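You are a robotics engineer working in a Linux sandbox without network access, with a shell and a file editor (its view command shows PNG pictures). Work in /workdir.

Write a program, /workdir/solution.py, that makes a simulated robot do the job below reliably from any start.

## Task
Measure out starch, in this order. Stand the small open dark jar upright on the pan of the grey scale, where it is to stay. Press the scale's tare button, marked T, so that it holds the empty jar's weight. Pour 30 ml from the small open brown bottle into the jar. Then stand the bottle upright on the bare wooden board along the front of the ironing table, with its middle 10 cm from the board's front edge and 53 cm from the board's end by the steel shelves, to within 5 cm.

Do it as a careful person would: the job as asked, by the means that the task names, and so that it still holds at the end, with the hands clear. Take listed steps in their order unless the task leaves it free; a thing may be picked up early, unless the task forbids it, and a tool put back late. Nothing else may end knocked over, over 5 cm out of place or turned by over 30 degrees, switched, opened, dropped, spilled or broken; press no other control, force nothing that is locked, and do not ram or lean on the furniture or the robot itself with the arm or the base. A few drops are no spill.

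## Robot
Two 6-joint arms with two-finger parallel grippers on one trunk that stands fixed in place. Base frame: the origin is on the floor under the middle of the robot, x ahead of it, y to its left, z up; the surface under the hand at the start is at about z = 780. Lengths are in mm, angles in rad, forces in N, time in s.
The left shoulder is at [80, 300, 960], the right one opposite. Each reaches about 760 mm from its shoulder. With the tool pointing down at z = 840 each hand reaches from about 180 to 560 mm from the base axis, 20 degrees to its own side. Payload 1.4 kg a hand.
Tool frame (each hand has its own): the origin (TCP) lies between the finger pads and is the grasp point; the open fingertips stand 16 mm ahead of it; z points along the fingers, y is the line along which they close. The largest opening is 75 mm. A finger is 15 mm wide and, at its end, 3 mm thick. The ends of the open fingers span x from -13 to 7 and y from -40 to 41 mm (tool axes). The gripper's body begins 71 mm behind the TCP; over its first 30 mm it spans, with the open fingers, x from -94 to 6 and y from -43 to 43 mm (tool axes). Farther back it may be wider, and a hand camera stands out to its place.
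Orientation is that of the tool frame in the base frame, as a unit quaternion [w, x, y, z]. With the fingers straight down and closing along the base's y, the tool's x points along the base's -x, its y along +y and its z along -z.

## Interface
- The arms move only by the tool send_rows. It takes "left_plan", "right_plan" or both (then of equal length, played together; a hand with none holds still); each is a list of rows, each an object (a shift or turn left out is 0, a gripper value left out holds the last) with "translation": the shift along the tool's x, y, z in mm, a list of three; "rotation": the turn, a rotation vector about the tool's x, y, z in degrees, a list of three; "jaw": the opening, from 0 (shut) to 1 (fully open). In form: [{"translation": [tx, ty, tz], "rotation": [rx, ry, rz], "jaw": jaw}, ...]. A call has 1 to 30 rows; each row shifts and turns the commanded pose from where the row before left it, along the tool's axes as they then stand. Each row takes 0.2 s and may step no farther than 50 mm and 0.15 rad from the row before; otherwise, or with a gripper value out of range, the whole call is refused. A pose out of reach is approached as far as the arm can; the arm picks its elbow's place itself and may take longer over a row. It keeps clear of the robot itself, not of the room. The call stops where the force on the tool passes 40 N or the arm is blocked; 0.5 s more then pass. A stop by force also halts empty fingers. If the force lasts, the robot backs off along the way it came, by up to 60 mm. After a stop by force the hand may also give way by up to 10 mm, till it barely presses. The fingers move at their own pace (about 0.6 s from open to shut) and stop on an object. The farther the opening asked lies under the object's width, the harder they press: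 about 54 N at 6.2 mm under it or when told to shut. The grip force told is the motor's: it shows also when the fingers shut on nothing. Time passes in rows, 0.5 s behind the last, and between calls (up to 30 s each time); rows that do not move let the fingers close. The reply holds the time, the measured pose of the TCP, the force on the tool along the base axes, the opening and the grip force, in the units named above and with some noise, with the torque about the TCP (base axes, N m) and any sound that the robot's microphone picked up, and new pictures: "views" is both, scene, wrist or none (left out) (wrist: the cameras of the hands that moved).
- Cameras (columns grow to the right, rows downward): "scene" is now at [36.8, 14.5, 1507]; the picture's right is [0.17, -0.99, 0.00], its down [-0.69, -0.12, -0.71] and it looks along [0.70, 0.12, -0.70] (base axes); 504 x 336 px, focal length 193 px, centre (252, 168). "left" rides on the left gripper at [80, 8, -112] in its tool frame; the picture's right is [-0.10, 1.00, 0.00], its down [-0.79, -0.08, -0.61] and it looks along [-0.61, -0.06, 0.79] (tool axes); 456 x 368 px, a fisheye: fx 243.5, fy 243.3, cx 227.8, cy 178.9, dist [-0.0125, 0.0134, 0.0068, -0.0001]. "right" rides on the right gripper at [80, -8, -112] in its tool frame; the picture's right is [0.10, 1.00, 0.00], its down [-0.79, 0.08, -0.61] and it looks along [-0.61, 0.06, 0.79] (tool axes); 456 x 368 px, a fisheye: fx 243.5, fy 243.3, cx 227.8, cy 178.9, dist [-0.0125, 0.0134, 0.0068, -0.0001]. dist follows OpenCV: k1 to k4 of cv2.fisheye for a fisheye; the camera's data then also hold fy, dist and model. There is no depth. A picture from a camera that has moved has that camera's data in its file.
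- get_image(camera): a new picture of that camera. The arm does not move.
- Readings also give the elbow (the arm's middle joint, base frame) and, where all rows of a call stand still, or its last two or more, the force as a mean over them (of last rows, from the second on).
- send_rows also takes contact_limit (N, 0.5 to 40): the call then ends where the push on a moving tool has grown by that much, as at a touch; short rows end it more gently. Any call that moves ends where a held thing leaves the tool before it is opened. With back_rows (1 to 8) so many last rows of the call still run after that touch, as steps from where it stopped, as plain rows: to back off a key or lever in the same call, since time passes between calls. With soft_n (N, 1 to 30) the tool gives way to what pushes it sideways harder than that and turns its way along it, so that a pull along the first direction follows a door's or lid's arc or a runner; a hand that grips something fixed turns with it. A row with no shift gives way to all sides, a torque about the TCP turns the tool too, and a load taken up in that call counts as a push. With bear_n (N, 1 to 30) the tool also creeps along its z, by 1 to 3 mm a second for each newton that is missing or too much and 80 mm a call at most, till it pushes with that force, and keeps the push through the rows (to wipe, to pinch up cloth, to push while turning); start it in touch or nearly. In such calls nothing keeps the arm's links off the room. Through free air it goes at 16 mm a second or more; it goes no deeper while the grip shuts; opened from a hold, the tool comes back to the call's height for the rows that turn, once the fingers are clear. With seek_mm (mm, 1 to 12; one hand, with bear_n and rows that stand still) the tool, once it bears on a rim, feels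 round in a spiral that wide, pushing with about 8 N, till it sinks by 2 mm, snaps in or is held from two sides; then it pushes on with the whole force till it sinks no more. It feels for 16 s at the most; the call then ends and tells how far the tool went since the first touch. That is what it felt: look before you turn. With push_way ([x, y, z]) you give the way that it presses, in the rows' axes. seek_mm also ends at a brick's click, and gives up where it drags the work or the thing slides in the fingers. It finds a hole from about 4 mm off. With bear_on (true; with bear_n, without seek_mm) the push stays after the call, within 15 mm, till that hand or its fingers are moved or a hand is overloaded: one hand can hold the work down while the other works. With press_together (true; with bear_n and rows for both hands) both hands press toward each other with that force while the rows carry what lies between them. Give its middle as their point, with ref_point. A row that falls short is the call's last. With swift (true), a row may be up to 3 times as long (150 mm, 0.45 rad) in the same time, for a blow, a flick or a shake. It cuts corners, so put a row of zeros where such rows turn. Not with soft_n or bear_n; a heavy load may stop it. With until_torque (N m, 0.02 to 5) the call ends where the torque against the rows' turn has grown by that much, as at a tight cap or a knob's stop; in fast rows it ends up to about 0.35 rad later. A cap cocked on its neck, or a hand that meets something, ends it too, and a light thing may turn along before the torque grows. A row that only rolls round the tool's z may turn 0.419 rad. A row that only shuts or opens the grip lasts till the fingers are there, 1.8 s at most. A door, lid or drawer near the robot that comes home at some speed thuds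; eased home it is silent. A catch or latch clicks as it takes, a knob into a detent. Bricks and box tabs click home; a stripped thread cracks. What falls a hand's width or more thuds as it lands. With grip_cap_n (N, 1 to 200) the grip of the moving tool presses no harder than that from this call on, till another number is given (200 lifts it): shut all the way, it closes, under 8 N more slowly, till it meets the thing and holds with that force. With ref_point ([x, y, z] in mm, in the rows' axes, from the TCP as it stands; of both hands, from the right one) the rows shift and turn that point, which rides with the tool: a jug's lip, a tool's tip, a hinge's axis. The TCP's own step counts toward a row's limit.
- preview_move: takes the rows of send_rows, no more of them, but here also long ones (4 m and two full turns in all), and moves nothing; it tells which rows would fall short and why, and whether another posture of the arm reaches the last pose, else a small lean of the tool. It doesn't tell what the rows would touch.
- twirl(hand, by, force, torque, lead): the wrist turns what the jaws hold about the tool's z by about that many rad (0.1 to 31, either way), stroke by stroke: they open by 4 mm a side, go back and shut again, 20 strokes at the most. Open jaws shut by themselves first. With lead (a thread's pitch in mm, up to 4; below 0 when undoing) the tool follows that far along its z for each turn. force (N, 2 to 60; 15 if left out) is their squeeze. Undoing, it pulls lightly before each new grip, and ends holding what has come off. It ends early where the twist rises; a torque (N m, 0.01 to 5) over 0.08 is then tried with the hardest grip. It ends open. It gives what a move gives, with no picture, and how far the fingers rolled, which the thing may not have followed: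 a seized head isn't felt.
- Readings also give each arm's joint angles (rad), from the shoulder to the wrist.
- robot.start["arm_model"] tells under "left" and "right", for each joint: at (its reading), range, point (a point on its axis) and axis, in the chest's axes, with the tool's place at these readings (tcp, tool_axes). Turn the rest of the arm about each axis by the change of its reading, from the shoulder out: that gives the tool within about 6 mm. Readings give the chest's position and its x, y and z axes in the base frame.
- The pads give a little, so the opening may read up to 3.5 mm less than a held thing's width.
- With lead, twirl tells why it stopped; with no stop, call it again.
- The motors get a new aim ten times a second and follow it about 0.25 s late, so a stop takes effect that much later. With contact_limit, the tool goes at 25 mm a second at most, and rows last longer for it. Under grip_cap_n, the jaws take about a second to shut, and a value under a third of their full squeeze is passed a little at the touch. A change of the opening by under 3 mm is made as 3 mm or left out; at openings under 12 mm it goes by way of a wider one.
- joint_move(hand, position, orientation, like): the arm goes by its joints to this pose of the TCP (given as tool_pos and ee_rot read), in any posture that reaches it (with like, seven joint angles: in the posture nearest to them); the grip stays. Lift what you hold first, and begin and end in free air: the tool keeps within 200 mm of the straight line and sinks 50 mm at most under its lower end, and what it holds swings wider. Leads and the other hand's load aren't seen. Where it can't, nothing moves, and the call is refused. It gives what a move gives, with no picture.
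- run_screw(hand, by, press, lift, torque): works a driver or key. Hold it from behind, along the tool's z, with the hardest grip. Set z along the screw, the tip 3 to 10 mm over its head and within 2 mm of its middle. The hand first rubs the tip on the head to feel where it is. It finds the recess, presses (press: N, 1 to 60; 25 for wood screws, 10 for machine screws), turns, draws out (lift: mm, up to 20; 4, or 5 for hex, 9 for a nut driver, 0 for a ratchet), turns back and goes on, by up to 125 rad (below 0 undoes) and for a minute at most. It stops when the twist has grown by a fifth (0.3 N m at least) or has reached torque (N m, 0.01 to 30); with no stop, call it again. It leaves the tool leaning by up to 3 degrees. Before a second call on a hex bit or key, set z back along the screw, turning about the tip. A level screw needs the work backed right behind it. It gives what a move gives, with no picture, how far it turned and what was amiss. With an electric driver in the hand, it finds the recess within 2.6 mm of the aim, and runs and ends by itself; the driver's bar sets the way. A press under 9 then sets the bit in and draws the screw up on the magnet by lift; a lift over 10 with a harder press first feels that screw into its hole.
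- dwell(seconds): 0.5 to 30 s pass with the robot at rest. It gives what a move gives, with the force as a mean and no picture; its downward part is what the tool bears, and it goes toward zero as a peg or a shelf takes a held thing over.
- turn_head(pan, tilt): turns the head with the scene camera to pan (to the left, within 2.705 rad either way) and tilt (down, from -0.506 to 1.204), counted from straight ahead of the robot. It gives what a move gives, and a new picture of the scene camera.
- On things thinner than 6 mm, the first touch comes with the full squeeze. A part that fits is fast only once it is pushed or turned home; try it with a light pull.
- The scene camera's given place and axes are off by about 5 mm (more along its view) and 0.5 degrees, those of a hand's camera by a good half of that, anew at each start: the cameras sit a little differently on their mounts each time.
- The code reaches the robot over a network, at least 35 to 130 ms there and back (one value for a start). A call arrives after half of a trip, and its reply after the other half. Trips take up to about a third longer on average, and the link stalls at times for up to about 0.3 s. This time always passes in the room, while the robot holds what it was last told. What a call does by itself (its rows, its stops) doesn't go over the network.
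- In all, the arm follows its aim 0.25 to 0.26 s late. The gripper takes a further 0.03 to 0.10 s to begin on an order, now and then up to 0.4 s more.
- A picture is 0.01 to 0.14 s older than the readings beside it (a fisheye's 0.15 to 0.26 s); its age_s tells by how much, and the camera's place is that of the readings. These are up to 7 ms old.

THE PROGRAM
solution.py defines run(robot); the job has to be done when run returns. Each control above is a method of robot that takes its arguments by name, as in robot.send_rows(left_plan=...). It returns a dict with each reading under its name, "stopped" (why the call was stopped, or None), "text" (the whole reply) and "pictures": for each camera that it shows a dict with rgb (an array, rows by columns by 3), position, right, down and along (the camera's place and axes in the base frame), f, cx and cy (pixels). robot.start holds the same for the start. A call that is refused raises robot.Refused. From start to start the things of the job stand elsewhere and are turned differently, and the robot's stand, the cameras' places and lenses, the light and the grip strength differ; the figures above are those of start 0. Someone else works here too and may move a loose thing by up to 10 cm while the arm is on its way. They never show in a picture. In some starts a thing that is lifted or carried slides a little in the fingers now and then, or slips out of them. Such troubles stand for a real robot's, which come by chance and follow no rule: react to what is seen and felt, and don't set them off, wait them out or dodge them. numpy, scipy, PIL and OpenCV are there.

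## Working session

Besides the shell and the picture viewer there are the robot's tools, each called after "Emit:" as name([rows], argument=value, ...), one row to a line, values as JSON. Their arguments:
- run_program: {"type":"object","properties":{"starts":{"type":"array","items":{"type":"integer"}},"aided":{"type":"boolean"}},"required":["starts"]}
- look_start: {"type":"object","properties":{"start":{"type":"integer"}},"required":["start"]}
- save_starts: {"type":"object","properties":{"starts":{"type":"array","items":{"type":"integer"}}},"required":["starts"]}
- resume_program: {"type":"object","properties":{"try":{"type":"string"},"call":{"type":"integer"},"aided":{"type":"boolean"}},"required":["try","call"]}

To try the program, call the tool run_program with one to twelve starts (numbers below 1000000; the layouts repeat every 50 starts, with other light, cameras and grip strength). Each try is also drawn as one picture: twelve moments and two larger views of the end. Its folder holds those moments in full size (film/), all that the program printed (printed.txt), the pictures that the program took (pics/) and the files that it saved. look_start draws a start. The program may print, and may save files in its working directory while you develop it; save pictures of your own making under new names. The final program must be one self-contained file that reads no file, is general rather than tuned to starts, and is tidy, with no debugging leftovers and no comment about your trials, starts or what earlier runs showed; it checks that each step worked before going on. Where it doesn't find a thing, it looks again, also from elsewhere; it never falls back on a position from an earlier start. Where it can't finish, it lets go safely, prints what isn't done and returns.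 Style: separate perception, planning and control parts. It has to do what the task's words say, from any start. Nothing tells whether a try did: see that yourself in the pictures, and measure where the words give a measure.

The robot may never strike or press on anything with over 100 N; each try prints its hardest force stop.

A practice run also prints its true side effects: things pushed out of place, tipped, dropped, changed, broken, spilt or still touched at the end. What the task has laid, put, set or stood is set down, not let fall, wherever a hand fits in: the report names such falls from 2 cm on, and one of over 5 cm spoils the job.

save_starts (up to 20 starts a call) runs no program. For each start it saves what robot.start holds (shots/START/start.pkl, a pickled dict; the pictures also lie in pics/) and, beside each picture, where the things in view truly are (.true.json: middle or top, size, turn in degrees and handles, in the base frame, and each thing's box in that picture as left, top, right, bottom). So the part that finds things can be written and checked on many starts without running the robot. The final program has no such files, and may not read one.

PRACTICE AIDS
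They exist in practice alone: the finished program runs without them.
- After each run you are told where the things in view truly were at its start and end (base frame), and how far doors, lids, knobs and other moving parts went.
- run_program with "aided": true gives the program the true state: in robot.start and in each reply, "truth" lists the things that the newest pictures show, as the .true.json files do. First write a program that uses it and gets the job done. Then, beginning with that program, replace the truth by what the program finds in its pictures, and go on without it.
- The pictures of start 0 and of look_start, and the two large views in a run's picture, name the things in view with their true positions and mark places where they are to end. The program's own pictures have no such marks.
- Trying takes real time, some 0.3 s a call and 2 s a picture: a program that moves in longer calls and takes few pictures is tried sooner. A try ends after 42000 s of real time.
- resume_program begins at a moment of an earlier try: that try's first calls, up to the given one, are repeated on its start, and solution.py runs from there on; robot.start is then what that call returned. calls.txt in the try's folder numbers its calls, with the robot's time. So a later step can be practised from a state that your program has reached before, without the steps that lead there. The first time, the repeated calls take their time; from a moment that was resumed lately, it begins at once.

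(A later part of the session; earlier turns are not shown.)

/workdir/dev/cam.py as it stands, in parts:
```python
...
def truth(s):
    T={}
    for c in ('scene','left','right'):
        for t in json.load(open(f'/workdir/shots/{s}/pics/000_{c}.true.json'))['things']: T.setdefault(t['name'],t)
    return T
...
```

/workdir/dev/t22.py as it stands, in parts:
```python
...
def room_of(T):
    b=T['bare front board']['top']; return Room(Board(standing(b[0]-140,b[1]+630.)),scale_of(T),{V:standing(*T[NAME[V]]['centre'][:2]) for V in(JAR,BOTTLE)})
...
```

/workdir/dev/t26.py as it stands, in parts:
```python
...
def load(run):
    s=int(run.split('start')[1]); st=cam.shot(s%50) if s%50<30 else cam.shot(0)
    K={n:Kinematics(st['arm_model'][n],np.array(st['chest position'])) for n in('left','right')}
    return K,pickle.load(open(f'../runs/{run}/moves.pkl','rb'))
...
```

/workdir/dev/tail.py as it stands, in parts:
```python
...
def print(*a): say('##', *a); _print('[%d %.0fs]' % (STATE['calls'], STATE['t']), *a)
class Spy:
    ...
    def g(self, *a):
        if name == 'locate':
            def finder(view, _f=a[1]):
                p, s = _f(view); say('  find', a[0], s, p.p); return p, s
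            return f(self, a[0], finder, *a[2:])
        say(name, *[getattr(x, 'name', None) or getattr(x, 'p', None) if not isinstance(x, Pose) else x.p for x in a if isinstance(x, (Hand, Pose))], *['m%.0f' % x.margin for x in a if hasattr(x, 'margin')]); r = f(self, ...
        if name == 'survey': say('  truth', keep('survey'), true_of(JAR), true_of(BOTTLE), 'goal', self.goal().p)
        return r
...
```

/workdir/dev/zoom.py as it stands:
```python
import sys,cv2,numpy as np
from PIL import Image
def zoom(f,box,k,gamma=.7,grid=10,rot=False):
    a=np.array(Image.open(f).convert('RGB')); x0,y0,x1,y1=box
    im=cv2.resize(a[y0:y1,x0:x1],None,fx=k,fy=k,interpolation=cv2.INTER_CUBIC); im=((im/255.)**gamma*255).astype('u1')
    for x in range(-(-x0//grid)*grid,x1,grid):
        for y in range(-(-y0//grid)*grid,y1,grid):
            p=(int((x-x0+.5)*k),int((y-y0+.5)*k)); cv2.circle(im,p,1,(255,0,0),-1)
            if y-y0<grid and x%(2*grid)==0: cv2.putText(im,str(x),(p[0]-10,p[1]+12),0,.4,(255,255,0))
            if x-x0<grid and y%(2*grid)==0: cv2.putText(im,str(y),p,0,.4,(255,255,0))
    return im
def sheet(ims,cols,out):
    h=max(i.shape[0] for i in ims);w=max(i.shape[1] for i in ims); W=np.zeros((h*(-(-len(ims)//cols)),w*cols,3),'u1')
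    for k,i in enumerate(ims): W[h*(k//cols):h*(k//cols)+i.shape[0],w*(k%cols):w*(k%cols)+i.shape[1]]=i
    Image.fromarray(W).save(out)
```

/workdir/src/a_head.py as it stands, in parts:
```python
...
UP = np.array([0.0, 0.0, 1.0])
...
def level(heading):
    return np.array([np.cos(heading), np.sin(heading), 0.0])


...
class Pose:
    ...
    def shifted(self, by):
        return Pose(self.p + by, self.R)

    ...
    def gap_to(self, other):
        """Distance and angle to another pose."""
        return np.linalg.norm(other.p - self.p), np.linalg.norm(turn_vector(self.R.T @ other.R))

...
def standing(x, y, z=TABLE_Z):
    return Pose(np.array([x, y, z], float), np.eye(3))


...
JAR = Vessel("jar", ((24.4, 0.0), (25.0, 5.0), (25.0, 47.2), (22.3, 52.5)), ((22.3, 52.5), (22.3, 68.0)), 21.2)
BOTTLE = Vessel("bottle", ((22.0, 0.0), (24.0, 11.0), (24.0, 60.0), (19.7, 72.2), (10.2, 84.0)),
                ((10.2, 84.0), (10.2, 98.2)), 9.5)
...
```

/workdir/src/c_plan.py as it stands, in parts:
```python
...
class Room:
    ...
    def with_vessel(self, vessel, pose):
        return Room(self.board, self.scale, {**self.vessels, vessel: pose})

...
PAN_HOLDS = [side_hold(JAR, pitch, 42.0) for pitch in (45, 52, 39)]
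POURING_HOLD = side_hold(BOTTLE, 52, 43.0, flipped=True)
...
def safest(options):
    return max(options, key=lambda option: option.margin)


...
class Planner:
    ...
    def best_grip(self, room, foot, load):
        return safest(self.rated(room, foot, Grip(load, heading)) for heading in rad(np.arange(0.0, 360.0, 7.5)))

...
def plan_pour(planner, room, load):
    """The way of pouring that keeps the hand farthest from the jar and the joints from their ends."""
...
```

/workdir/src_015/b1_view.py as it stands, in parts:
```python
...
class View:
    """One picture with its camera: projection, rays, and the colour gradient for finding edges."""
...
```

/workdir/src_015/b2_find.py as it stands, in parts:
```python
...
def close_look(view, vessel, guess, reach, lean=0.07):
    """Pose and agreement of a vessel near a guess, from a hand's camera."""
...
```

View /workdir/v/a.png

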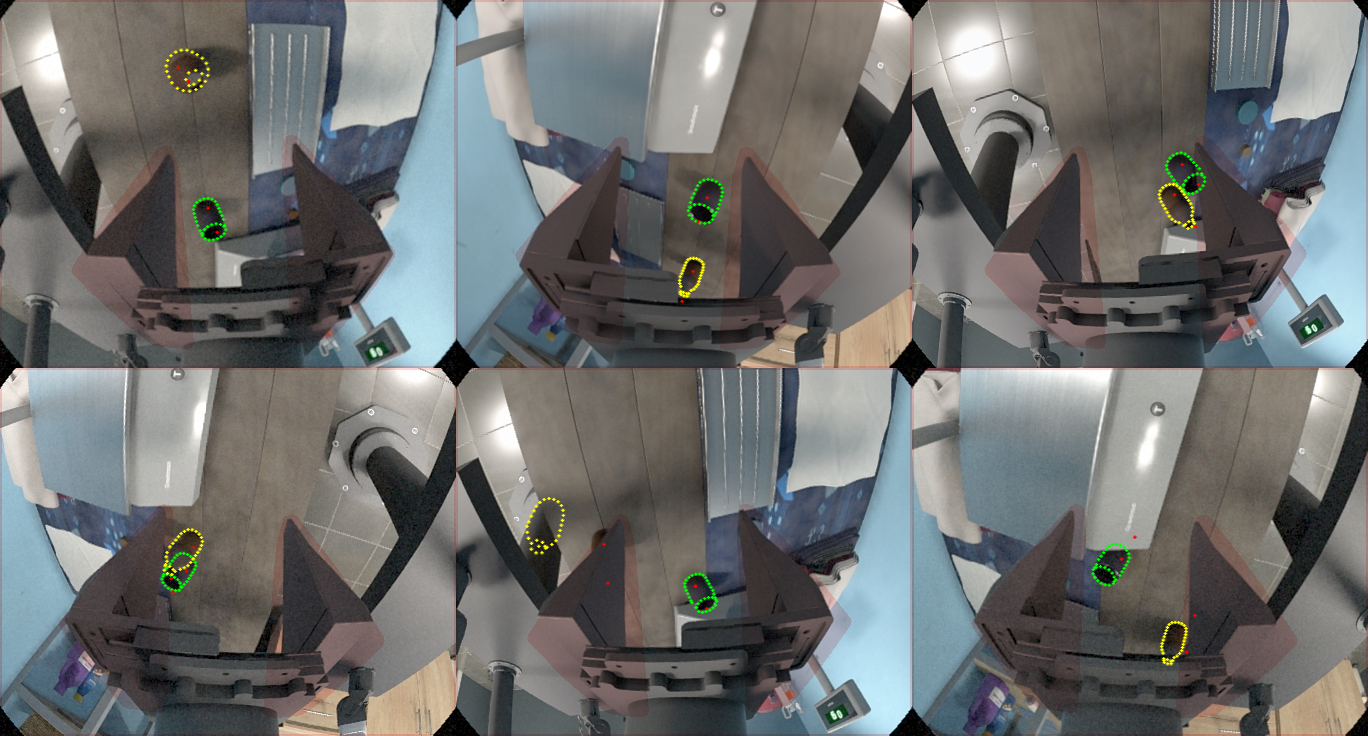

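Emit:
run_program(starts=[20,22,23,24,26,27,28,29,50,55,57,59])

```text
start 20: the program ran to its end; ended at 244 s after 146 calls; force stops 0; side effects: none; picture: runs/017_start20/film.png
truly, at the start (base frame, mm): small dark jar middle [537.0, 53.0, 814.0], turned -156.0 degrees; laundry scale pan top [691.0, -206.0, 893.0], turned -95.0 degrees; laundry scale tare button middle [525.0, -252.0, 845.0], slid to -0.0 (shut 0.0, open 2.0); brown starch bottle middle [463.0, 203.0, 829.0], turned 15.0 degrees; bare front board top [460.0, -30.0, 780.0], turned -90.0 degrees; iron rest middle [660.0, 359.0, 793.0], turned -90.0 degrees; laundry scale middle [667.0, -203.0, 997.0], turned -95.0 degrees; small jar's cap middle [690.0, 169.0, 787.0], turned -90.0 degrees; starch bottle's cap middle [710.0, 69.0, 787.0], turned -90.0 degrees
truly, at the end (base frame, mm): small dark jar middle [628.0, -250.0, 924.0], turned 165.0 degrees; laundry scale pan top [691.0, -205.0, 893.0], turned -95.0 degrees; laundry scale tare button middle [525.0, -252.0, 845.0], slid to -0.0 (shut 0.0, open 2.0); brown starch bottle middle [429.0, 61.0, 829.0], turned -8.0 degrees; bare front board top [460.0, -30.0, 780.0], turned -90.0 degrees
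truly, parts that move: laundry scale tare button slides from 0 (shut) to 2 (open) mm: -0 at the start, -0 to 2 on the way, -0 at the end
[133 210s] The scale shows 30 g of starch.
[146 244s] Done.

start 22: the program ran to its end; ended at 257 s after 147 calls; force stops 0; side effects: none; picture: runs/017_start22/film.png
truly, at the start (base frame, mm): small dark jar middle [460.0, 132.0, 814.0], turned -54.0 degrees; laundry scale pan top [674.0, -151.0, 897.0], turned -91.0 degrees; laundry scale tare button middle [512.0, -209.0, 845.0], slid to -0.0 (shut 0.0, open 2.0); brown starch bottle middle [392.0, 380.0, 829.0], turned -164.0 degrees; bare front board top [410.0, 20.0, 780.0], turned -90.0 degrees; iron rest middle [610.0, 335.0, 793.0], turned -90.0 degrees; small jar's cap middle [640.0, 145.0, 787.0], turned -90.0 degrees; laundry scale middle [646.0, -151.0, 1000.0], turned -91.0 degrees; starch bottle's cap middle [660.0, 45.0, 787.0], turned -90.0 degrees
truly, at the end (base frame, mm): small dark jar middle [618.0, -187.0, 927.0], turned -5.0 degrees; laundry scale pan top [674.0, -151.0, 897.0], turned -91.0 degrees; laundry scale tare button middle [512.0, -209.0, 845.0], slid to -0.0 (shut 0.0, open 2.0); brown starch bottle middle [371.0, 146.0, 829.0], turned 168.0 degrees; bare front board top [410.0, 20.0, 780.0], turned -90.0 degrees; iron rest middle [610.0, 335.0, 793.0], turned -90.0 degrees
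truly, parts that move: laundry scale tare button slides from 0 (shut) to 2 (open) mm: -0 at the start, -0 to 2 on the way, -0 at the end
[131 218s] The scale shows 30 g of starch.
[147 257s] Done.

start 23: the program ran to its end; ended at 357 s after 192 calls; force stops 0; side effects: none; picture: runs/017_start23/film.png
truly, at the start (base frame, mm): small dark jar middle [498.0, 249.0, 814.0], turned 94.0 degrees; laundry scale pan top [672.0, -150.0, 896.0], turned -91.0 degrees; laundry scale tare button middle [511.0, -207.0, 845.0], slid to -0.0 (shut 0.0, open 2.0); brown starch bottle middle [368.0, 218.0, 829.0], turned -67.0 degrees; bare front board top [410.0, 20.0, 780.0], turned -90.0 degrees; small jar's cap middle [640.0, 340.0, 787.0], turned -90.0 degrees; starch bottle's cap middle [660.0, 240.0, 787.0], turned -90.0 degrees; laundry scale middle [646.0, -149.0, 999.0], turned -91.0 degrees; iron rest middle [610.0, 530.0, 793.0], turned -90.0 degrees
truly, at the end (base frame, mm): small dark jar middle [622.0, -189.0, 927.0], turned 13.0 degrees; laundry scale pan top [672.0, -150.0, 896.0], turned -91.0 degrees; laundry scale tare button middle [511.0, -207.0, 845.0], slid to -0.0 (shut 0.0, open 2.0); brown starch bottle middle [369.0, 136.0, 829.0], turned -90.0 degrees; bare front board top [410.0, 20.0, 780.0], turned -90.0 degrees; iron rest middle [610.0, 530.0, 793.0], turned -90.0 degrees; small jar's cap middle [640.0, 340.0, 787.0], turned -90.0 degrees
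truly, parts that move: laundry scale tare button slides from 0 (shut) to 2 (open) mm: -0 at the start, -0 to 2 on the way, -0 at the end
[156 274s] The scale shows 30 g of starch.
[192 357s] Done.

start 24: the program ran to its end; ended at 247 s after 150 calls; force stops 0; side effects: none; picture: runs/017_start24/film.png
truly, at the start (base frame, mm): small dark jar middle [498.0, 114.0, 814.0], turned -72.0 degrees; laundry scale pan top [691.0, -206.0, 893.0], turned -95.0 degrees; laundry scale tare button middle [525.0, -252.0, 845.0], slid to -0.0 (shut 0.0, open 2.0); brown starch bottle middle [472.0, 316.0, 829.0], turned -149.0 degrees; bare front board top [460.0, -30.0, 780.0], turned -90.0 degrees; iron rest middle [660.0, 311.0, 793.0], turned -90.0 degrees; laundry scale middle [667.0, -203.0, 997.0], turned -95.0 degrees; small jar's cap middle [690.0, 121.0, 787.0], turned -90.0 degrees; starch bottle's cap middle [710.0, 21.0, 787.0], turned -90.0 degrees
truly, at the end (base frame, mm): small dark jar middle [624.0, -219.0, 924.0], turned -109.0 degrees; laundry scale pan top [691.0, -205.0, 893.0], turned -95.0 degrees; laundry scale tare button middle [525.0, -252.0, 845.0], slid to -0.0 (shut 0.0, open 2.0); brown starch bottle middle [407.0, 75.0, 829.0], turned 165.0 degrees; bare front board top [460.0, -30.0, 780.0], turned -90.0 degrees
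truly, parts that move: laundry scale tare button slides from 0 (shut) to 2 (open) mm: -0 at the start, -0 to 2 on the way, -0 at the end
[136 212s] The scale shows 30 g of starch.
[150 247s] Done.

start 26: the program ran to its end; ended at 302 s after 174 calls; force stops 0; side effects: none; picture: runs/017_start26/film.png
truly, at the start (base frame, mm): small dark jar middle [419.0, 224.0, 814.0], turned 55.0 degrees; laundry scale pan top [571.0, -90.0, 891.0], turned -96.0 degrees; laundry scale tare button middle [404.0, -134.0, 845.0], slid to -0.0 (shut 0.0, open 2.0); brown starch bottle middle [376.0, 349.0, 829.0], turned 77.0 degrees; bare front board top [360.0, 70.0, 780.0], turned -90.0 degrees; small jar's cap middle [590.0, 389.0, 787.0], turned -90.0 degrees; starch bottle's cap middle [610.0, 289.0, 787.0], turned -90.0 degrees; laundry scale middle [547.0, -88.0, 995.0], turned -96.0 degrees; iron rest middle [560.0, 579.0, 793.0], turned -90.0 degrees; iron's heat dial middle [601.0, -645.0, 838.0], turned to 0.0 degrees (shut 0.0, open 270.0); iron middle [611.0, -634.0, 840.0], turned 50.0 degrees
truly, at the end (base frame, mm): small dark jar middle [561.0, -81.0, 925.0], turned 2.0 degrees; laundry scale pan top [571.0, -90.0, 891.0], turned -96.0 degrees; laundry scale tare button middle [404.0, -134.0, 845.0], slid to -0.0 (shut 0.0, open 2.0); brown starch bottle middle [315.0, 165.0, 829.0], turned 34.0 degrees; bare front board top [360.0, 70.0, 780.0], turned -90.0 degrees; small jar's cap middle [590.0, 389.0, 787.0], turned -90.0 degrees; iron rest middle [560.0, 579.0, 793.0], turned -90.0 degrees; iron's heat dial middle [601.0, -645.0, 838.0], turned to 0.0 degrees (shut 0.0, open 270.0); starch bottle's cap middle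 [610.0, 289.0, 787.0], turned -90.0 degrees; iron middle [611.0, -634.0, 840.0], turned 50.0 degrees
truly, parts that move: laundry scale tare button slides from 0 (shut) to 2 (open) mm: -0 at the start, -0 to 2 on the way, -0 at the end; iron's heat dial turns from 0 (shut) to 270 (open) degrees: 0 at the start, 0 to 0 on the way, 0 at the end
[137 224s] The scale shows 30 g of starch.
[174 302s] Done.

start 27: the program ran to its end; ended at 273 s after 160 calls; force stops 0; side effects: none; picture: runs/017_start27/film.png
truly, at the start (base frame, mm): small dark jar middle [485.0, 190.0, 814.0], turned -76.0 degrees; laundry scale pan top [691.0, -156.0, 893.0], turned -95.0 degrees; laundry scale tare button middle [525.0, -202.0, 845.0], slid to -0.0 (shut 0.0, open 2.0); brown starch bottle middle [420.0, 381.0, 829.0], turned 47.0 degrees; bare front board top [460.0, 20.0, 780.0], turned -90.0 degrees; iron rest middle [660.0, 368.0, 793.0], turned -90.0 degrees; laundry scale middle [667.0, -153.0, 997.0], turned -95.0 degrees; small jar's cap middle [690.0, 178.0, 787.0], turned -90.0 degrees; starch bottle's cap middle [710.0, 78.0, 787.0], turned -90.0 degrees
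truly, at the end (base frame, mm): small dark jar middle [607.0, -176.0, 923.0], turned -172.0 degrees; laundry scale pan top [691.0, -155.0, 893.0], turned -95.0 degrees; laundry scale tare button middle [525.0, -202.0, 845.0], slid to -0.0 (shut 0.0, open 2.0); brown starch bottle middle [406.0, 152.0, 829.0], turned 11.0 degrees; bare front board top [460.0, 20.0, 780.0], turned -90.0 degrees
truly, parts that move: laundry scale tare button slides from 0 (shut) to 2 (open) mm: -0 at the start, -0 to 2 on the way, -0 at the end
[145 236s] The scale shows 30 g of starch.
[160 273s] Done.

start 28: the program ran to its end; ended at 293 s after 176 calls; force stops 0; side effects: none; picture: runs/017_start28/film.png
truly, at the start (base frame, mm): small dark jar middle [441.0, 113.0, 814.0], turned 131.0 degrees; laundry scale pan top [624.0, -199.0, 896.0], turned -91.0 degrees; laundry scale tare button middle [462.0, -257.0, 845.0], slid to -0.0 (shut 0.0, open 2.0); brown starch bottle middle [369.0, 296.0, 829.0], turned -77.0 degrees; bare front board top [360.0, -30.0, 780.0], turned -90.0 degrees; iron rest middle [560.0, 376.0, 793.0], turned -90.0 degrees; small jar's cap middle [590.0, 186.0, 787.0], turned -90.0 degrees; laundry scale middle [597.0, -199.0, 999.0], turned -91.0 degrees; starch bottle's cap middle [610.0, 86.0, 787.0], turned -90.0 degrees
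truly, at the end (base frame, mm): small dark jar middle [609.0, -219.0, 929.0], turned 116.0 degrees; laundry scale pan top [624.0, -199.0, 896.0], turned -91.0 degrees; laundry scale tare button middle [462.0, -257.0, 845.0], slid to -0.0 (shut 0.0, open 2.0); brown starch bottle middle [337.0, 75.0, 829.0], turned -104.0 degrees; bare front board top [360.0, -30.0, 780.0], turned -90.0 degrees; iron rest middle [560.0, 376.0, 793.0], turned -90.0 degrees
truly, parts that move: laundry scale tare button slides from 0 (shut) to 2 (open) mm: -0 at the start, -0 to 2 on the way, -0 at the end
[138 215s] The scale shows 30 g of starch.
[176 292s] Done.

start 29: the program ran to its end; ended at 260 s after 143 calls; force stops 0; side effects: none; picture: runs/017_start29/film.png
truly, at the start (base frame, mm): small dark jar middle [402.0, 126.0, 814.0], turned 72.0 degrees; laundry scale pan top [642.0, -150.0, 893.0], turned -93.0 degrees; laundry scale tare button middle [478.0, -201.0, 845.0], slid to -0.0 (shut 0.0, open 2.0); brown starch bottle middle [422.0, 293.0, 829.0], turned 76.0 degrees; bare front board top [410.0, 20.0, 780.0], turned -90.0 degrees; iron rest middle [610.0, 406.0, 793.0], turned -90.0 degrees; small jar's cap middle [640.0, 216.0, 787.0], turned -90.0 degrees; laundry scale middle [617.0, -149.0, 997.0], turned -93.0 degrees; starch bottle's cap middle [660.0, 116.0, 787.0], turned -90.0 degrees
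truly, at the end (base frame, mm): small dark jar middle [606.0, -159.0, 926.0], turned -10.0 degrees; laundry scale pan top [642.0, -150.0, 893.0], turned -93.0 degrees; laundry scale tare button middle [478.0, -201.0, 845.0], slid to -0.0 (shut 0.0, open 2.0); brown starch bottle middle [373.0, 122.0, 829.0], turned 61.0 degrees; bare front board top [410.0, 20.0, 780.0], turned -90.0 degrees; iron rest middle [610.0, 406.0, 793.0], turned -90.0 degrees
truly, parts that move: laundry scale tare button slides from 0 (shut) to 2 (open) mm: -0 at the start, -0 to 2 on the way, -0 at the end
[128 221s] The scale shows 30 g of starch.
[143 260s] Done.

start 50: the program ran to its end; ended at 273 s after 160 calls; force stops 0; side effects: none; picture: runs/017_start50/film.png
truly, at the start (base frame, mm): small dark jar middle [467.0, 100.0, 814.0], turned 7.0 degrees; laundry scale pan top [641.0, -206.0, 893.0], turned -95.0 degrees; laundry scale tare button middle [475.0, -252.0, 845.0], slid to -0.0 (shut 0.0, open 2.0); brown starch bottle middle [497.0, 263.0, 829.0], turned -176.0 degrees; bare front board top [410.0, -30.0, 780.0], turned -90.0 degrees; iron rest middle [610.0, 414.0, 793.0], turned -90.0 degrees; laundry scale middle [617.0, -203.0, 997.0], turned -95.0 degrees; small jar's cap middle [640.0, 224.0, 787.0], turned -90.0 degrees; starch bottle's cap middle [660.0, 124.0, 787.0], turned -90.0 degrees
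truly, at the end (base frame, mm): small dark jar middle [627.0, -211.0, 926.0], turned 7.0 degrees; laundry scale pan top [641.0, -205.0, 893.0], turned -95.0 degrees; laundry scale tare button middle [475.0, -252.0, 845.0], slid to -0.0 (shut 0.0, open 2.0); brown starch bottle middle [375.0, 73.0, 829.0], turned -151.0 degrees; bare front board top [410.0, -30.0, 780.0], turned -90.0 degrees; iron rest middle [610.0, 414.0, 793.0], turned -90.0 degrees
truly, parts that move: laundry scale tare button slides from 0 (shut) to 2 (open) mm: -0 at the start, -0 to 2 on the way, -0 at the end
[145 235s] The scale shows 30 g of starch.
[160 273s] Done.

start 55: the program ran to its end; ended at 257 s after 150 calls; force stops 0; side effects: none; picture: runs/017_start55/film.png
truly, at the start (base frame, mm): small dark jar middle [413.0, 22.0, 814.0], turned 120.0 degrees; laundry scale pan top [641.0, -156.0, 893.0], turned -95.0 degrees; laundry scale tare button middle [475.0, -202.0, 845.0], slid to -0.0 (shut 0.0, open 2.0); brown starch bottle middle [478.0, 334.0, 829.0], turned -125.0 degrees; bare front board top [410.0, 20.0, 780.0], turned -90.0 degrees; small jar's cap middle [640.0, 250.0, 787.0], turned -90.0 degrees; iron rest middle [610.0, 440.0, 793.0], turned -90.0 degrees; laundry scale middle [617.0, -153.0, 997.0], turned -95.0 degrees; starch bottle's cap middle [660.0, 150.0, 787.0], turned -90.0 degrees
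truly, at the end (base frame, mm): small dark jar middle [608.0, -166.0, 925.0], turned 148.0 degrees; laundry scale pan top [641.0, -155.0, 893.0], turned -95.0 degrees; laundry scale tare button middle [475.0, -202.0, 845.0], slid to -0.0 (shut 0.0, open 2.0); brown starch bottle middle [369.0, 133.0, 829.0], turned -144.0 degrees; bare front board top [410.0, 20.0, 780.0], turned -90.0 degrees; iron rest middle [610.0, 440.0, 793.0], turned -90.0 degrees
truly, parts that move: laundry scale tare button slides from 0 (shut) to 2 (open) mm: -0 at the start, -0 to 2 on the way, -0 at the end
[136 220s] The scale shows 30 g of starch.
[150 257s] Done.

start 57: the program ran to its end; ended at 304 s after 171 calls; force stops 0; side effects: none; picture: runs/017_start57/film.png
truly, at the start (base frame, mm): small dark jar middle [401.0, 38.0, 814.0], turned -57.0 degrees; laundry scale pan top [641.0, -156.0, 893.0], turned -95.0 degrees; laundry scale tare button middle [475.0, -202.0, 845.0], slid to -0.0 (shut 0.0, open 2.0); brown starch bottle middle [311.0, 200.0, 829.0], turned -115.0 degrees; bare front board top [410.0, 20.0, 780.0], turned -90.0 degrees; iron rest middle [610.0, 381.0, 793.0], turned -90.0 degrees; laundry scale middle [617.0, -153.0, 997.0], turned -95.0 degrees; small jar's cap middle [640.0, 191.0, 787.0], turned -90.0 degrees; starch bottle's cap middle [660.0, 91.0, 787.0], turned -90.0 degrees
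truly, at the end (base frame, mm): small dark jar middle [605.0, -174.0, 925.0], turned -27.0 degrees; laundry scale pan top [641.0, -155.0, 893.0], turned -95.0 degrees; laundry scale tare button middle [475.0, -202.0, 845.0], slid to -0.0 (shut 0.0, open 2.0); brown starch bottle middle [362.0, 136.0, 829.0], turned -116.0 degrees; bare front board top [410.0, 20.0, 780.0], turned -90.0 degrees; iron rest middle [610.0, 381.0, 793.0], turned -90.0 degrees
truly, parts that move: laundry scale tare button slides from 0 (shut) to 2 (open) mm: -0 at the start, -0 to 2 on the way, -0 at the end
[132 221s] The scale shows 30 g of starch.
[171 304s] Done.

start 59: the program ran to its end; ended at 259 s after 150 calls; force stops 0; side effects: none; picture: runs/017_start59/film.png
truly, at the start (base frame, mm): small dark jar middle [537.0, 70.0, 814.0], turned -9.0 degrees; laundry scale pan top [724.0, -152.0, 896.0], turned -91.0 degrees; laundry scale tare button middle [562.0, -209.0, 845.0], slid to -0.0 (shut 0.0, open 2.0); brown starch bottle middle [478.0, 363.0, 829.0], turned -147.0 degrees; bare front board top [460.0, 20.0, 780.0], turned -90.0 degrees; small jar's cap middle [690.0, 351.0, 787.0], turned -90.0 degrees; starch bottle's cap middle [710.0, 251.0, 787.0], turned -90.0 degrees; laundry scale middle [697.0, -151.0, 1000.0], turned -91.0 degrees; iron rest middle [660.0, 541.0, 793.0], turned -90.0 degrees
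truly, at the end (base frame, mm): small dark jar middle [641.0, -194.0, 925.0], turned -26.0 degrees; laundry scale pan top [724.0, -152.0, 896.0], turned -91.0 degrees; laundry scale tare button middle [562.0, -209.0, 845.0], slid to -0.0 (shut 0.0, open 2.0); brown starch bottle middle [416.0, 138.0, 829.0], turned -180.0 degrees; bare front board top [460.0, 20.0, 780.0], turned -90.0 degrees
truly, parts that move: laundry scale tare button slides from 0 (shut) to 2 (open) mm: -0 at the start, -0 to 2 on the way, -0 at the end
[135 222s] The scale shows 30 g of starch.
[150 259s] Done.
```

```bash
cd /workdir/dev && python3 chk.py 017 | cut -c1-200; cat > t29.py <<'EOF'
from common import *
import re
num=lambda s:np.array([float(x) for x in re.findall(r'-?\d+\.?\d*',s)])
rows=[]
for d in sorted(glob.glob('../runs/01[2357]_start*')):
    head={}; pend=None; mid=None
    for l in open(d+'/log.txt'):
        w=l.split()
        if w[2]=='find' and w[3] in('jar','bottle'): head[w[3]]=num(l.split('[')[1])
        if w[2]=='pick': hand=w[3]; picking=True
        if w[2]=='look' and picking: V=w[4]; mid=num(l.split('mid')[1].split(']')[0])-UP*(34 if V=='jar' else 49); off=mid-head[V]; frm=head[V]
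        if w[2]=='held': picking=False
        if w[2]=='put': pend=(V,hand,frm,off,num(l.split('[')[1]))
        if w[2]=='truth' and pend:
            V,h,frm,off,to=pend; rows.append((d[8:],V,h,frm,to,off,head[V]-to)); pend=None
for kind,sel in (('jar->pan',lambda r:r[4][2]>850),('bottle right',lambda r:r[1]=='bottle' and r[2]=='right'),('left',lambda r:r[2]=='left')):
    R=[r for r in rows if sel(r)]; O=np.array([r[5] for r in R]); E=np.array([r[6] for r in R])
    print(kind,len(R),'err mean',E.mean(0),'sd',E.std(0),'max',np.abs(E).max(0),'| corrected mean',(E+O).mean(0),'sd',(E+O).std(0),'max',np.abs(E+O).max(0))
    if kind=='jar->pan':
        for r in R:
            if r[4][0]>625: print('  ',r[0],r[4],'off',r[5],'err',r[6])
EOF
python3 t29.py
```

```text
017_start20 look 0.56 held 0.67 butt 0.68 disp 0.03 nb 2 dmax 16 slide [2. 1. 1. 5.] m17 m17 m16 lip x-9..-7 y-1..1 z12 t94  146  244.1 ## Done.
017_start22 look 0.63 held 0.61 butt 0.64 disp 0.02 nb 2 dmax 13 slide [4. 0. 3. 5.] m17 m17 m15 lip x-9..-7 y-1..2 z10 t92  147  257.4 ## Done.
017_start23 look 0.58 held 0.54 butt 0.69 disp 0.03 nb 2 dmax 20 slide [ 5.  1. 10.  3.] m17 m17 m17 m16 m17 lip x-9..-8 y-2..1 z11 t94  192  356.8 ## Done.
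017_start24 look 0.52 held 0.68 butt 0.72 disp 0.04 nb 2 dmax 18 slide [0. 1. 1. 1.] m17 m17 m15 lip x-9..-7 y-1..1 z11 t94  150  246.9 ## Done.
017_start26 look 0.55 held 0.59 butt 0.68 disp 0.03 nb 2 dmax 12 slide [3. 1. 3. 4.] m17 m17 m15 m17 lip x-9..-6 y-1..1 z9 t93  174  302.2 ## Done.
017_start27 look 0.61 held 0.60 butt 0.69 disp 0.03 nb 2 dmax 24 slide [1. 1. 1. 3.] m16 m17 m16 lip x-9..-7 y-1..1 z11 t92  160  272.9 ## Done.
017_start28 look 0.62 held 0.64 butt 0.66 disp 0.03 nb 2 dmax 23 slide [3. 1. 3. 2.] m17 m17 m15 m17 lip x-9..-7 y-2..2 z11 t94  176  292.5 ## Done.
017_start29 look 0.59 held 0.62 butt 0.70 disp 0.04 nb 2 dmax 15 slide [2. 1. 2. 2.] m17 m17 m16 lip x-9..-7 y-1..2 z11 t93  143  259.9 ## Done.
017_start50 look 0.57 held 0.63 butt 0.66 disp 0.02 nb 2 dmax 14 slide [3. 1. 4. 4.] m17 m17 m16 lip x-9..-8 y-1..1 z10 t92  160  272.6 ## Done.
017_start55 look 0.59 held 0.58 butt 0.67 disp 0.03 nb 2 dmax 15 slide [3. 0. 4. 2.] m17 m17 m16 lip x-9..-7 y-1..1 z10 t92  150  257.0 ## Done.
017_start57 look 0.59 held 0.56 butt 0.66 disp 0.04 nb 2 dmax 17 slide [4. 1. 4. 5.] m17 m16 m15 m17 lip x-9..-6 y-1..1 z11 t95  171  303.5 ## Done.
017_start59 look 0.61 held 0.58 butt 0.68 disp 0.03 nb 2 dmax 15 slide [3. 2. 4. 1.] m16 m17 m16 lip x-10..-6 y-1..2 z12 t94  150  259.1 ## Done.
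jar->pan 31 err mean [-0.1  3.7 -0.1] sd [9.  7.8 0.7] max [19.5 23.   2.2] | corrected mean [2.8 3.1 1.9] sd [5.9 7.1 6.6] max [13.9 17.8 18.7]
   015_start11 [ 655.5 -209.9  893.3] off [-11.7  20.3  14. ] err [-2.2 -5.8 -0.1]
   015_start18 [ 639.  -233.6  892.7] off [  0.3 -13.   -4.8] err [10.5  9.6  0.5]
   015_start9 [ 650.7 -196.1  892.3] off [5.7 0.8 3.3] err [-1.9  2.2 -0.7]
   017_start24 [ 627.2 -230.5  891. ] off [ 10.6 -13.4   1.4] err [-6.4 20.6 -0.5]
   017_start59 [ 655.7 -193.4  889.3] off [ 5.3 -4.5  3.4] err [-6.3  5.9 -0.5]
bottle right 31 err mean [2.1 4.3 0. ] sd [9.1 9.1 0. ] max [22.1 24.3  0. ] | corrected mean [3.5 2.9 2.2] sd [2.5 3.4 6.1] max [ 8.3  8.  15.7]
left 43 err mean [2.1 5.9 0. ] sd [7.1 8.6 0. ] max [23.7 17.9  0. ] | corrected mean [1.9 0.3 0.4] sd [4.  6.  2.8] max [ 9.3 19.3  8.5]
```

```bash
cd /workdir/dev && python3 - <<'EOF'
from t22 import *
for s in (9,11,18,19,5,0):
    room=room_of(cam.truth(s)); out=[]
    for x,y in ((-28,-20),(-42,-30),(-56,-40),(-70,-50),(-42,-70),(-56,-70),(-56,-100)):
        spot=room.scale@standing(x,y,0); g=safest([P['right'].best_grip(room,spot,h) for h in PAN_HOLDS]); p=plan_pour(P['right'],room.with_vessel(JAR,spot),POURING_HOLD)
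        out.append('(%d,%d) %.0f/%.0f'%(x,y,g.margin,p.margin))
    print(s,room.scale.p,*out)
EOF
```

```text
9 [ 723. -149.  896.] (-28,-20) 16/2 (-42,-30) 17/7 (-56,-40) 17/7 (-70,-50) 17/12 (-42,-70) 17/7 (-56,-70) 17/11 (-56,-100) 17/11
11 [ 722. -151.  896.] (-28,-20) 16/2 (-42,-30) 17/7 (-56,-40) 17/8 (-70,-50) 17/12 (-42,-70) 17/7 (-56,-70) 17/11 (-56,-100) 17/11
18 [ 705. -194.  894.] (-28,-20) 17/7 (-42,-30) 17/11 (-56,-40) 17/12 (-70,-50) 17/12 (-42,-70) 17/11 (-56,-70) 17/12 (-56,-100) 17/12
19 [ 691. -156.  893.] (-28,-20) 17/7 (-42,-30) 17/12 (-56,-40) 17/12 (-70,-50) 17/15 (-42,-70) 17/12 (-56,-70) 17/12 (-56,-100) 17/15
5 [ 673. -150.  897.] (-28,-20) 17/12 (-42,-30) 17/12 (-56,-40) 17/15 (-70,-50) 17/16 (-42,-70) 17/12 (-56,-70) 17/15 (-56,-100) 17/15
0 [ 641. -206.  893.] (-28,-20) 17/15 (-42,-30) 17/16 (-56,-40) 17/16 (-70,-50) 17/16 (-42,-70) 17/16 (-56,-70) 17/16 (-56,-100) 17/16
```

```bash
cd /workdir/dev && grep -E "held|pick|put" ../runs/017_start23/log.txt | cut -c1-150; grep -h -E "look .* 0\.5[0-6] " ../runs/01[57]_*/log.txt | cut -c1-120;  grep -E "look .* 0\.5[0-6] " ../runs/017_start24/log.txt | cut -c1-60
```

```text
   6   14.9 pick left m17
  20   37.6   held #4 jar 0.59 mid [5.3 0.1 4.5] top [-11.6  -0.4 -25. ] ang -29.8 at [502.2 245.4 845.6] 
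  20   37.6 put left [410.  80. 780.]
  24   45.4   held #5 jar 0.70 mid [5.4 1.  5.3] top [-12.4   1.2 -23.7] ang -31.5 at [410.3  79.9 848.3] 
  34   68.8 pick right m17
  47   90.4   held #10 jar 0.66 mid [5.1 0.8 3.1] top [-22.    0.8 -17.5] ang -52.8 at [401.6  90.6 858.9] 
  47   90.4 put right [ 620.5 -183.2  892.3]
  51  100.6   held #11 jar 0.76 mid [4.8 1.  3.2] top [-22.1   0.7 -17.7] ang -52.2 at [ 620.5 -183.3  962.3] 
  80  159.5 pick left m17
  93  179.8   held #20 bottle 0.71 mid [ 0.5 -0.2  0.2] top [-27.1  -0.3 -40.4] ang -34.2 at [370.  210.1 861.3] 
  93  179.8 put left [410.  80. 780.]
  95  183.6   held #21 bottle 0.71 mid [ 5.2 -0.2  9.7] top [-19.9  -0.4 -32.5] ang -30.8 at [409.7  81.3 853.1] 
 104  206.7 pick right m16
 122  234.3   held #26 bottle 0.68 mid [ 1.7  1.2 -0.4] top [ 31.8   1.7 -39.1] ang 37.9 at [402.5  93.2 876.6] 
 125  242.5   held #27 bottle 0.61 mid [ 6.2  1.2 -1. ] top [ 35.9   0.7 -40.1] ang 37.2 at [ 608.8 -155.5 1041.7] 
 128  246.1   held #29 bottle 0.61 mid [ 6.2  1.2 -1.2] top [ 35.8   0.7 -40.4] ang 37.0 at [ 622.2 -140.3 1007.9] 
 131  249.8   held #31 bottle 0.66 mid [ 5.8  1.2 -0.6] top [ 35.3   0.6 -39.9] ang 36.9 at [ 623.8 -131.9  989. ] 
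 134  253.1   held #33 bottle 0.69 mid [ 6.7  1.1 -1.4] top [ 36.3   0.8 -40.6] ang 37.0 at [ 622.2 -134.2  982. ] 
 157  278.2 put right [380.9 128.2 780. ]
 161  287.7   held #53 bottle 0.54 mid [4.3 1.2 0.1] top [ 35.2   1.1 -38.1] ang 39.0 at [379.6 128.1 862.4] 
 170  312.0 pick left m17
 181  331.3   held #58 bottle 0.68 mid [-3.5 -0.  -0.4] top [-31.2   0.4 -40.9] ang -34.4 at [397.2 111.8 864.6] 
 181  331.3 put left [370.9 128.2 780. ]
 183  333.9   held #59 bottle 0.71 mid [-3.5 -0.2 -1.1] top [-30.8  -0.1 -41.9] ang -33.8 at [373.1 127.2 866.5] 
 114  216.0   look #26 jar 0.56 mid [ 608.6 -154.4  929.8] d [ 1.9 -1.3  3.3] lean [-5.6 -2.3] (array([ 605., -155.,  92
  88  161.2   look #18 bottle 0.56 mid [404.9  95.2 831.9] d [ 5.1 -5.4 -1.4] lean [-1.3 -2.1] 
  86  160.7   look #17 bottle 0.52 mid [404.4  97.1 825.2] d [ 3.1 -2.3 -3.8] lean [2.4 1.7] 
  83  164.1   look #17 bottle 0.55 mid [399.3 137.1 829.4] d [10.3 -5.   0.4] lean [-0.2  2.7] 
  87  168.4   look #18 bottle 0.55 mid [403.4 138.1 824.1] d [ 3.   2.3 -5.4] lean [1.1 1.2] 
  86  160.7   look #17 bottle 0.52 mid [404.4  97.1 825.2] d
```

```bash
cd /workdir/dev && cat > t30.py <<'EOF'
from common import *
rng=np.random.default_rng(int(sys.argv[1])); out=[]
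for d in sorted(glob.glob('../runs/01[57]_start*'))[int(sys.argv[1])::2]:
    L=pickle.load(open(d+'/log.pkl','rb'))
    for i,e in enumerate(L):
        if e['tag']!='look': continue
        V={'jar':JAR,'bottle':BOTTLE}[e['vessel']]; p=Pose(*e['pose']); kind=(V.name,'pan' if p.p[2]>850 else 'table',e['reach'])
        f=None
        if rng.random()<.45:
            v=View(e['pic']); v.clear=np.unpackbits(e['clear'])[:v.clear.size].reshape(v.clear.shape)
            g=p.shifted(level(rng.uniform(0,6.28))*rng.uniform(70,100)); q,s=close_look(v,V,g,e['reach']); f=(s,q.gap_to(p)[0],q.gap_to(g)[0])
        out.append((d,i,kind,e['score'],f))
pickle.dump(out,open(f'false{sys.argv[1]}.pkl','wb'))
EOF
(python3 t30.py 0 & python3 t30.py 1; wait); python3 - <<'EOF'
import pickle,numpy as np
O=pickle.load(open('false0.pkl','rb'))+pickle.load(open('false1.pkl','rb'))
for k in sorted({o[2] for o in O}):
    t=np.array([o[3] for o in O if o[2]==k]); f=sorted([(round(o[4][0],2),round(o[4][1])) for o in O if o[2]==k and o[4] and o[4][1]>12])
    print(k,len(t),'true',np.round(np.percentile(t,[0,5,50]),2),'false n',len(f),'median',f[len(f)//2][0],'top',[(float(a),b) for a,b in f[-5:]])
EOF
```

```text
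('bottle', 'table', 10.0) 110 true [0.55 0.59 0.69] false n 52 median 0.18 top [(0.27, 79), (0.28, 82), (0.28, 101), (0.3, 73), (0.33, 77)]
('bottle', 'table', 40.0) 55 true [0.52 0.57 0.67] false n 27 median 0.25 top [(0.4, 48), (0.41, 53), (0.44, 45), (0.52, 27), (0.54, 31)]
('jar', 'pan', 10.0) 72 true [0.56 0.62 0.7 ] false n 29 median 0.2 top [(0.22, 58), (0.22, 73), (0.22, 79), (0.23, 83), (0.25, 70)]
('jar', 'pan', 40.0) 24 true [0.7  0.71 0.77] false n 12 median 0.21 top [(0.22, 92), (0.22, 144), (0.23, 76), (0.23, 121), (0.25, 79)]
('jar', 'table', 10.0) 54 true [0.63 0.68 0.75] false n 20 median 0.24 top [(0.28, 98), (0.32, 70), (0.35, 81), (0.37, 76), (0.39, 75)]
('jar', 'table', 40.0) 27 true [0.67 0.68 0.73] false n 10 median 0.41 top [(0.41, 121), (0.45, 64), (0.45, 65), (0.48, 80), (0.54, 109)]
```

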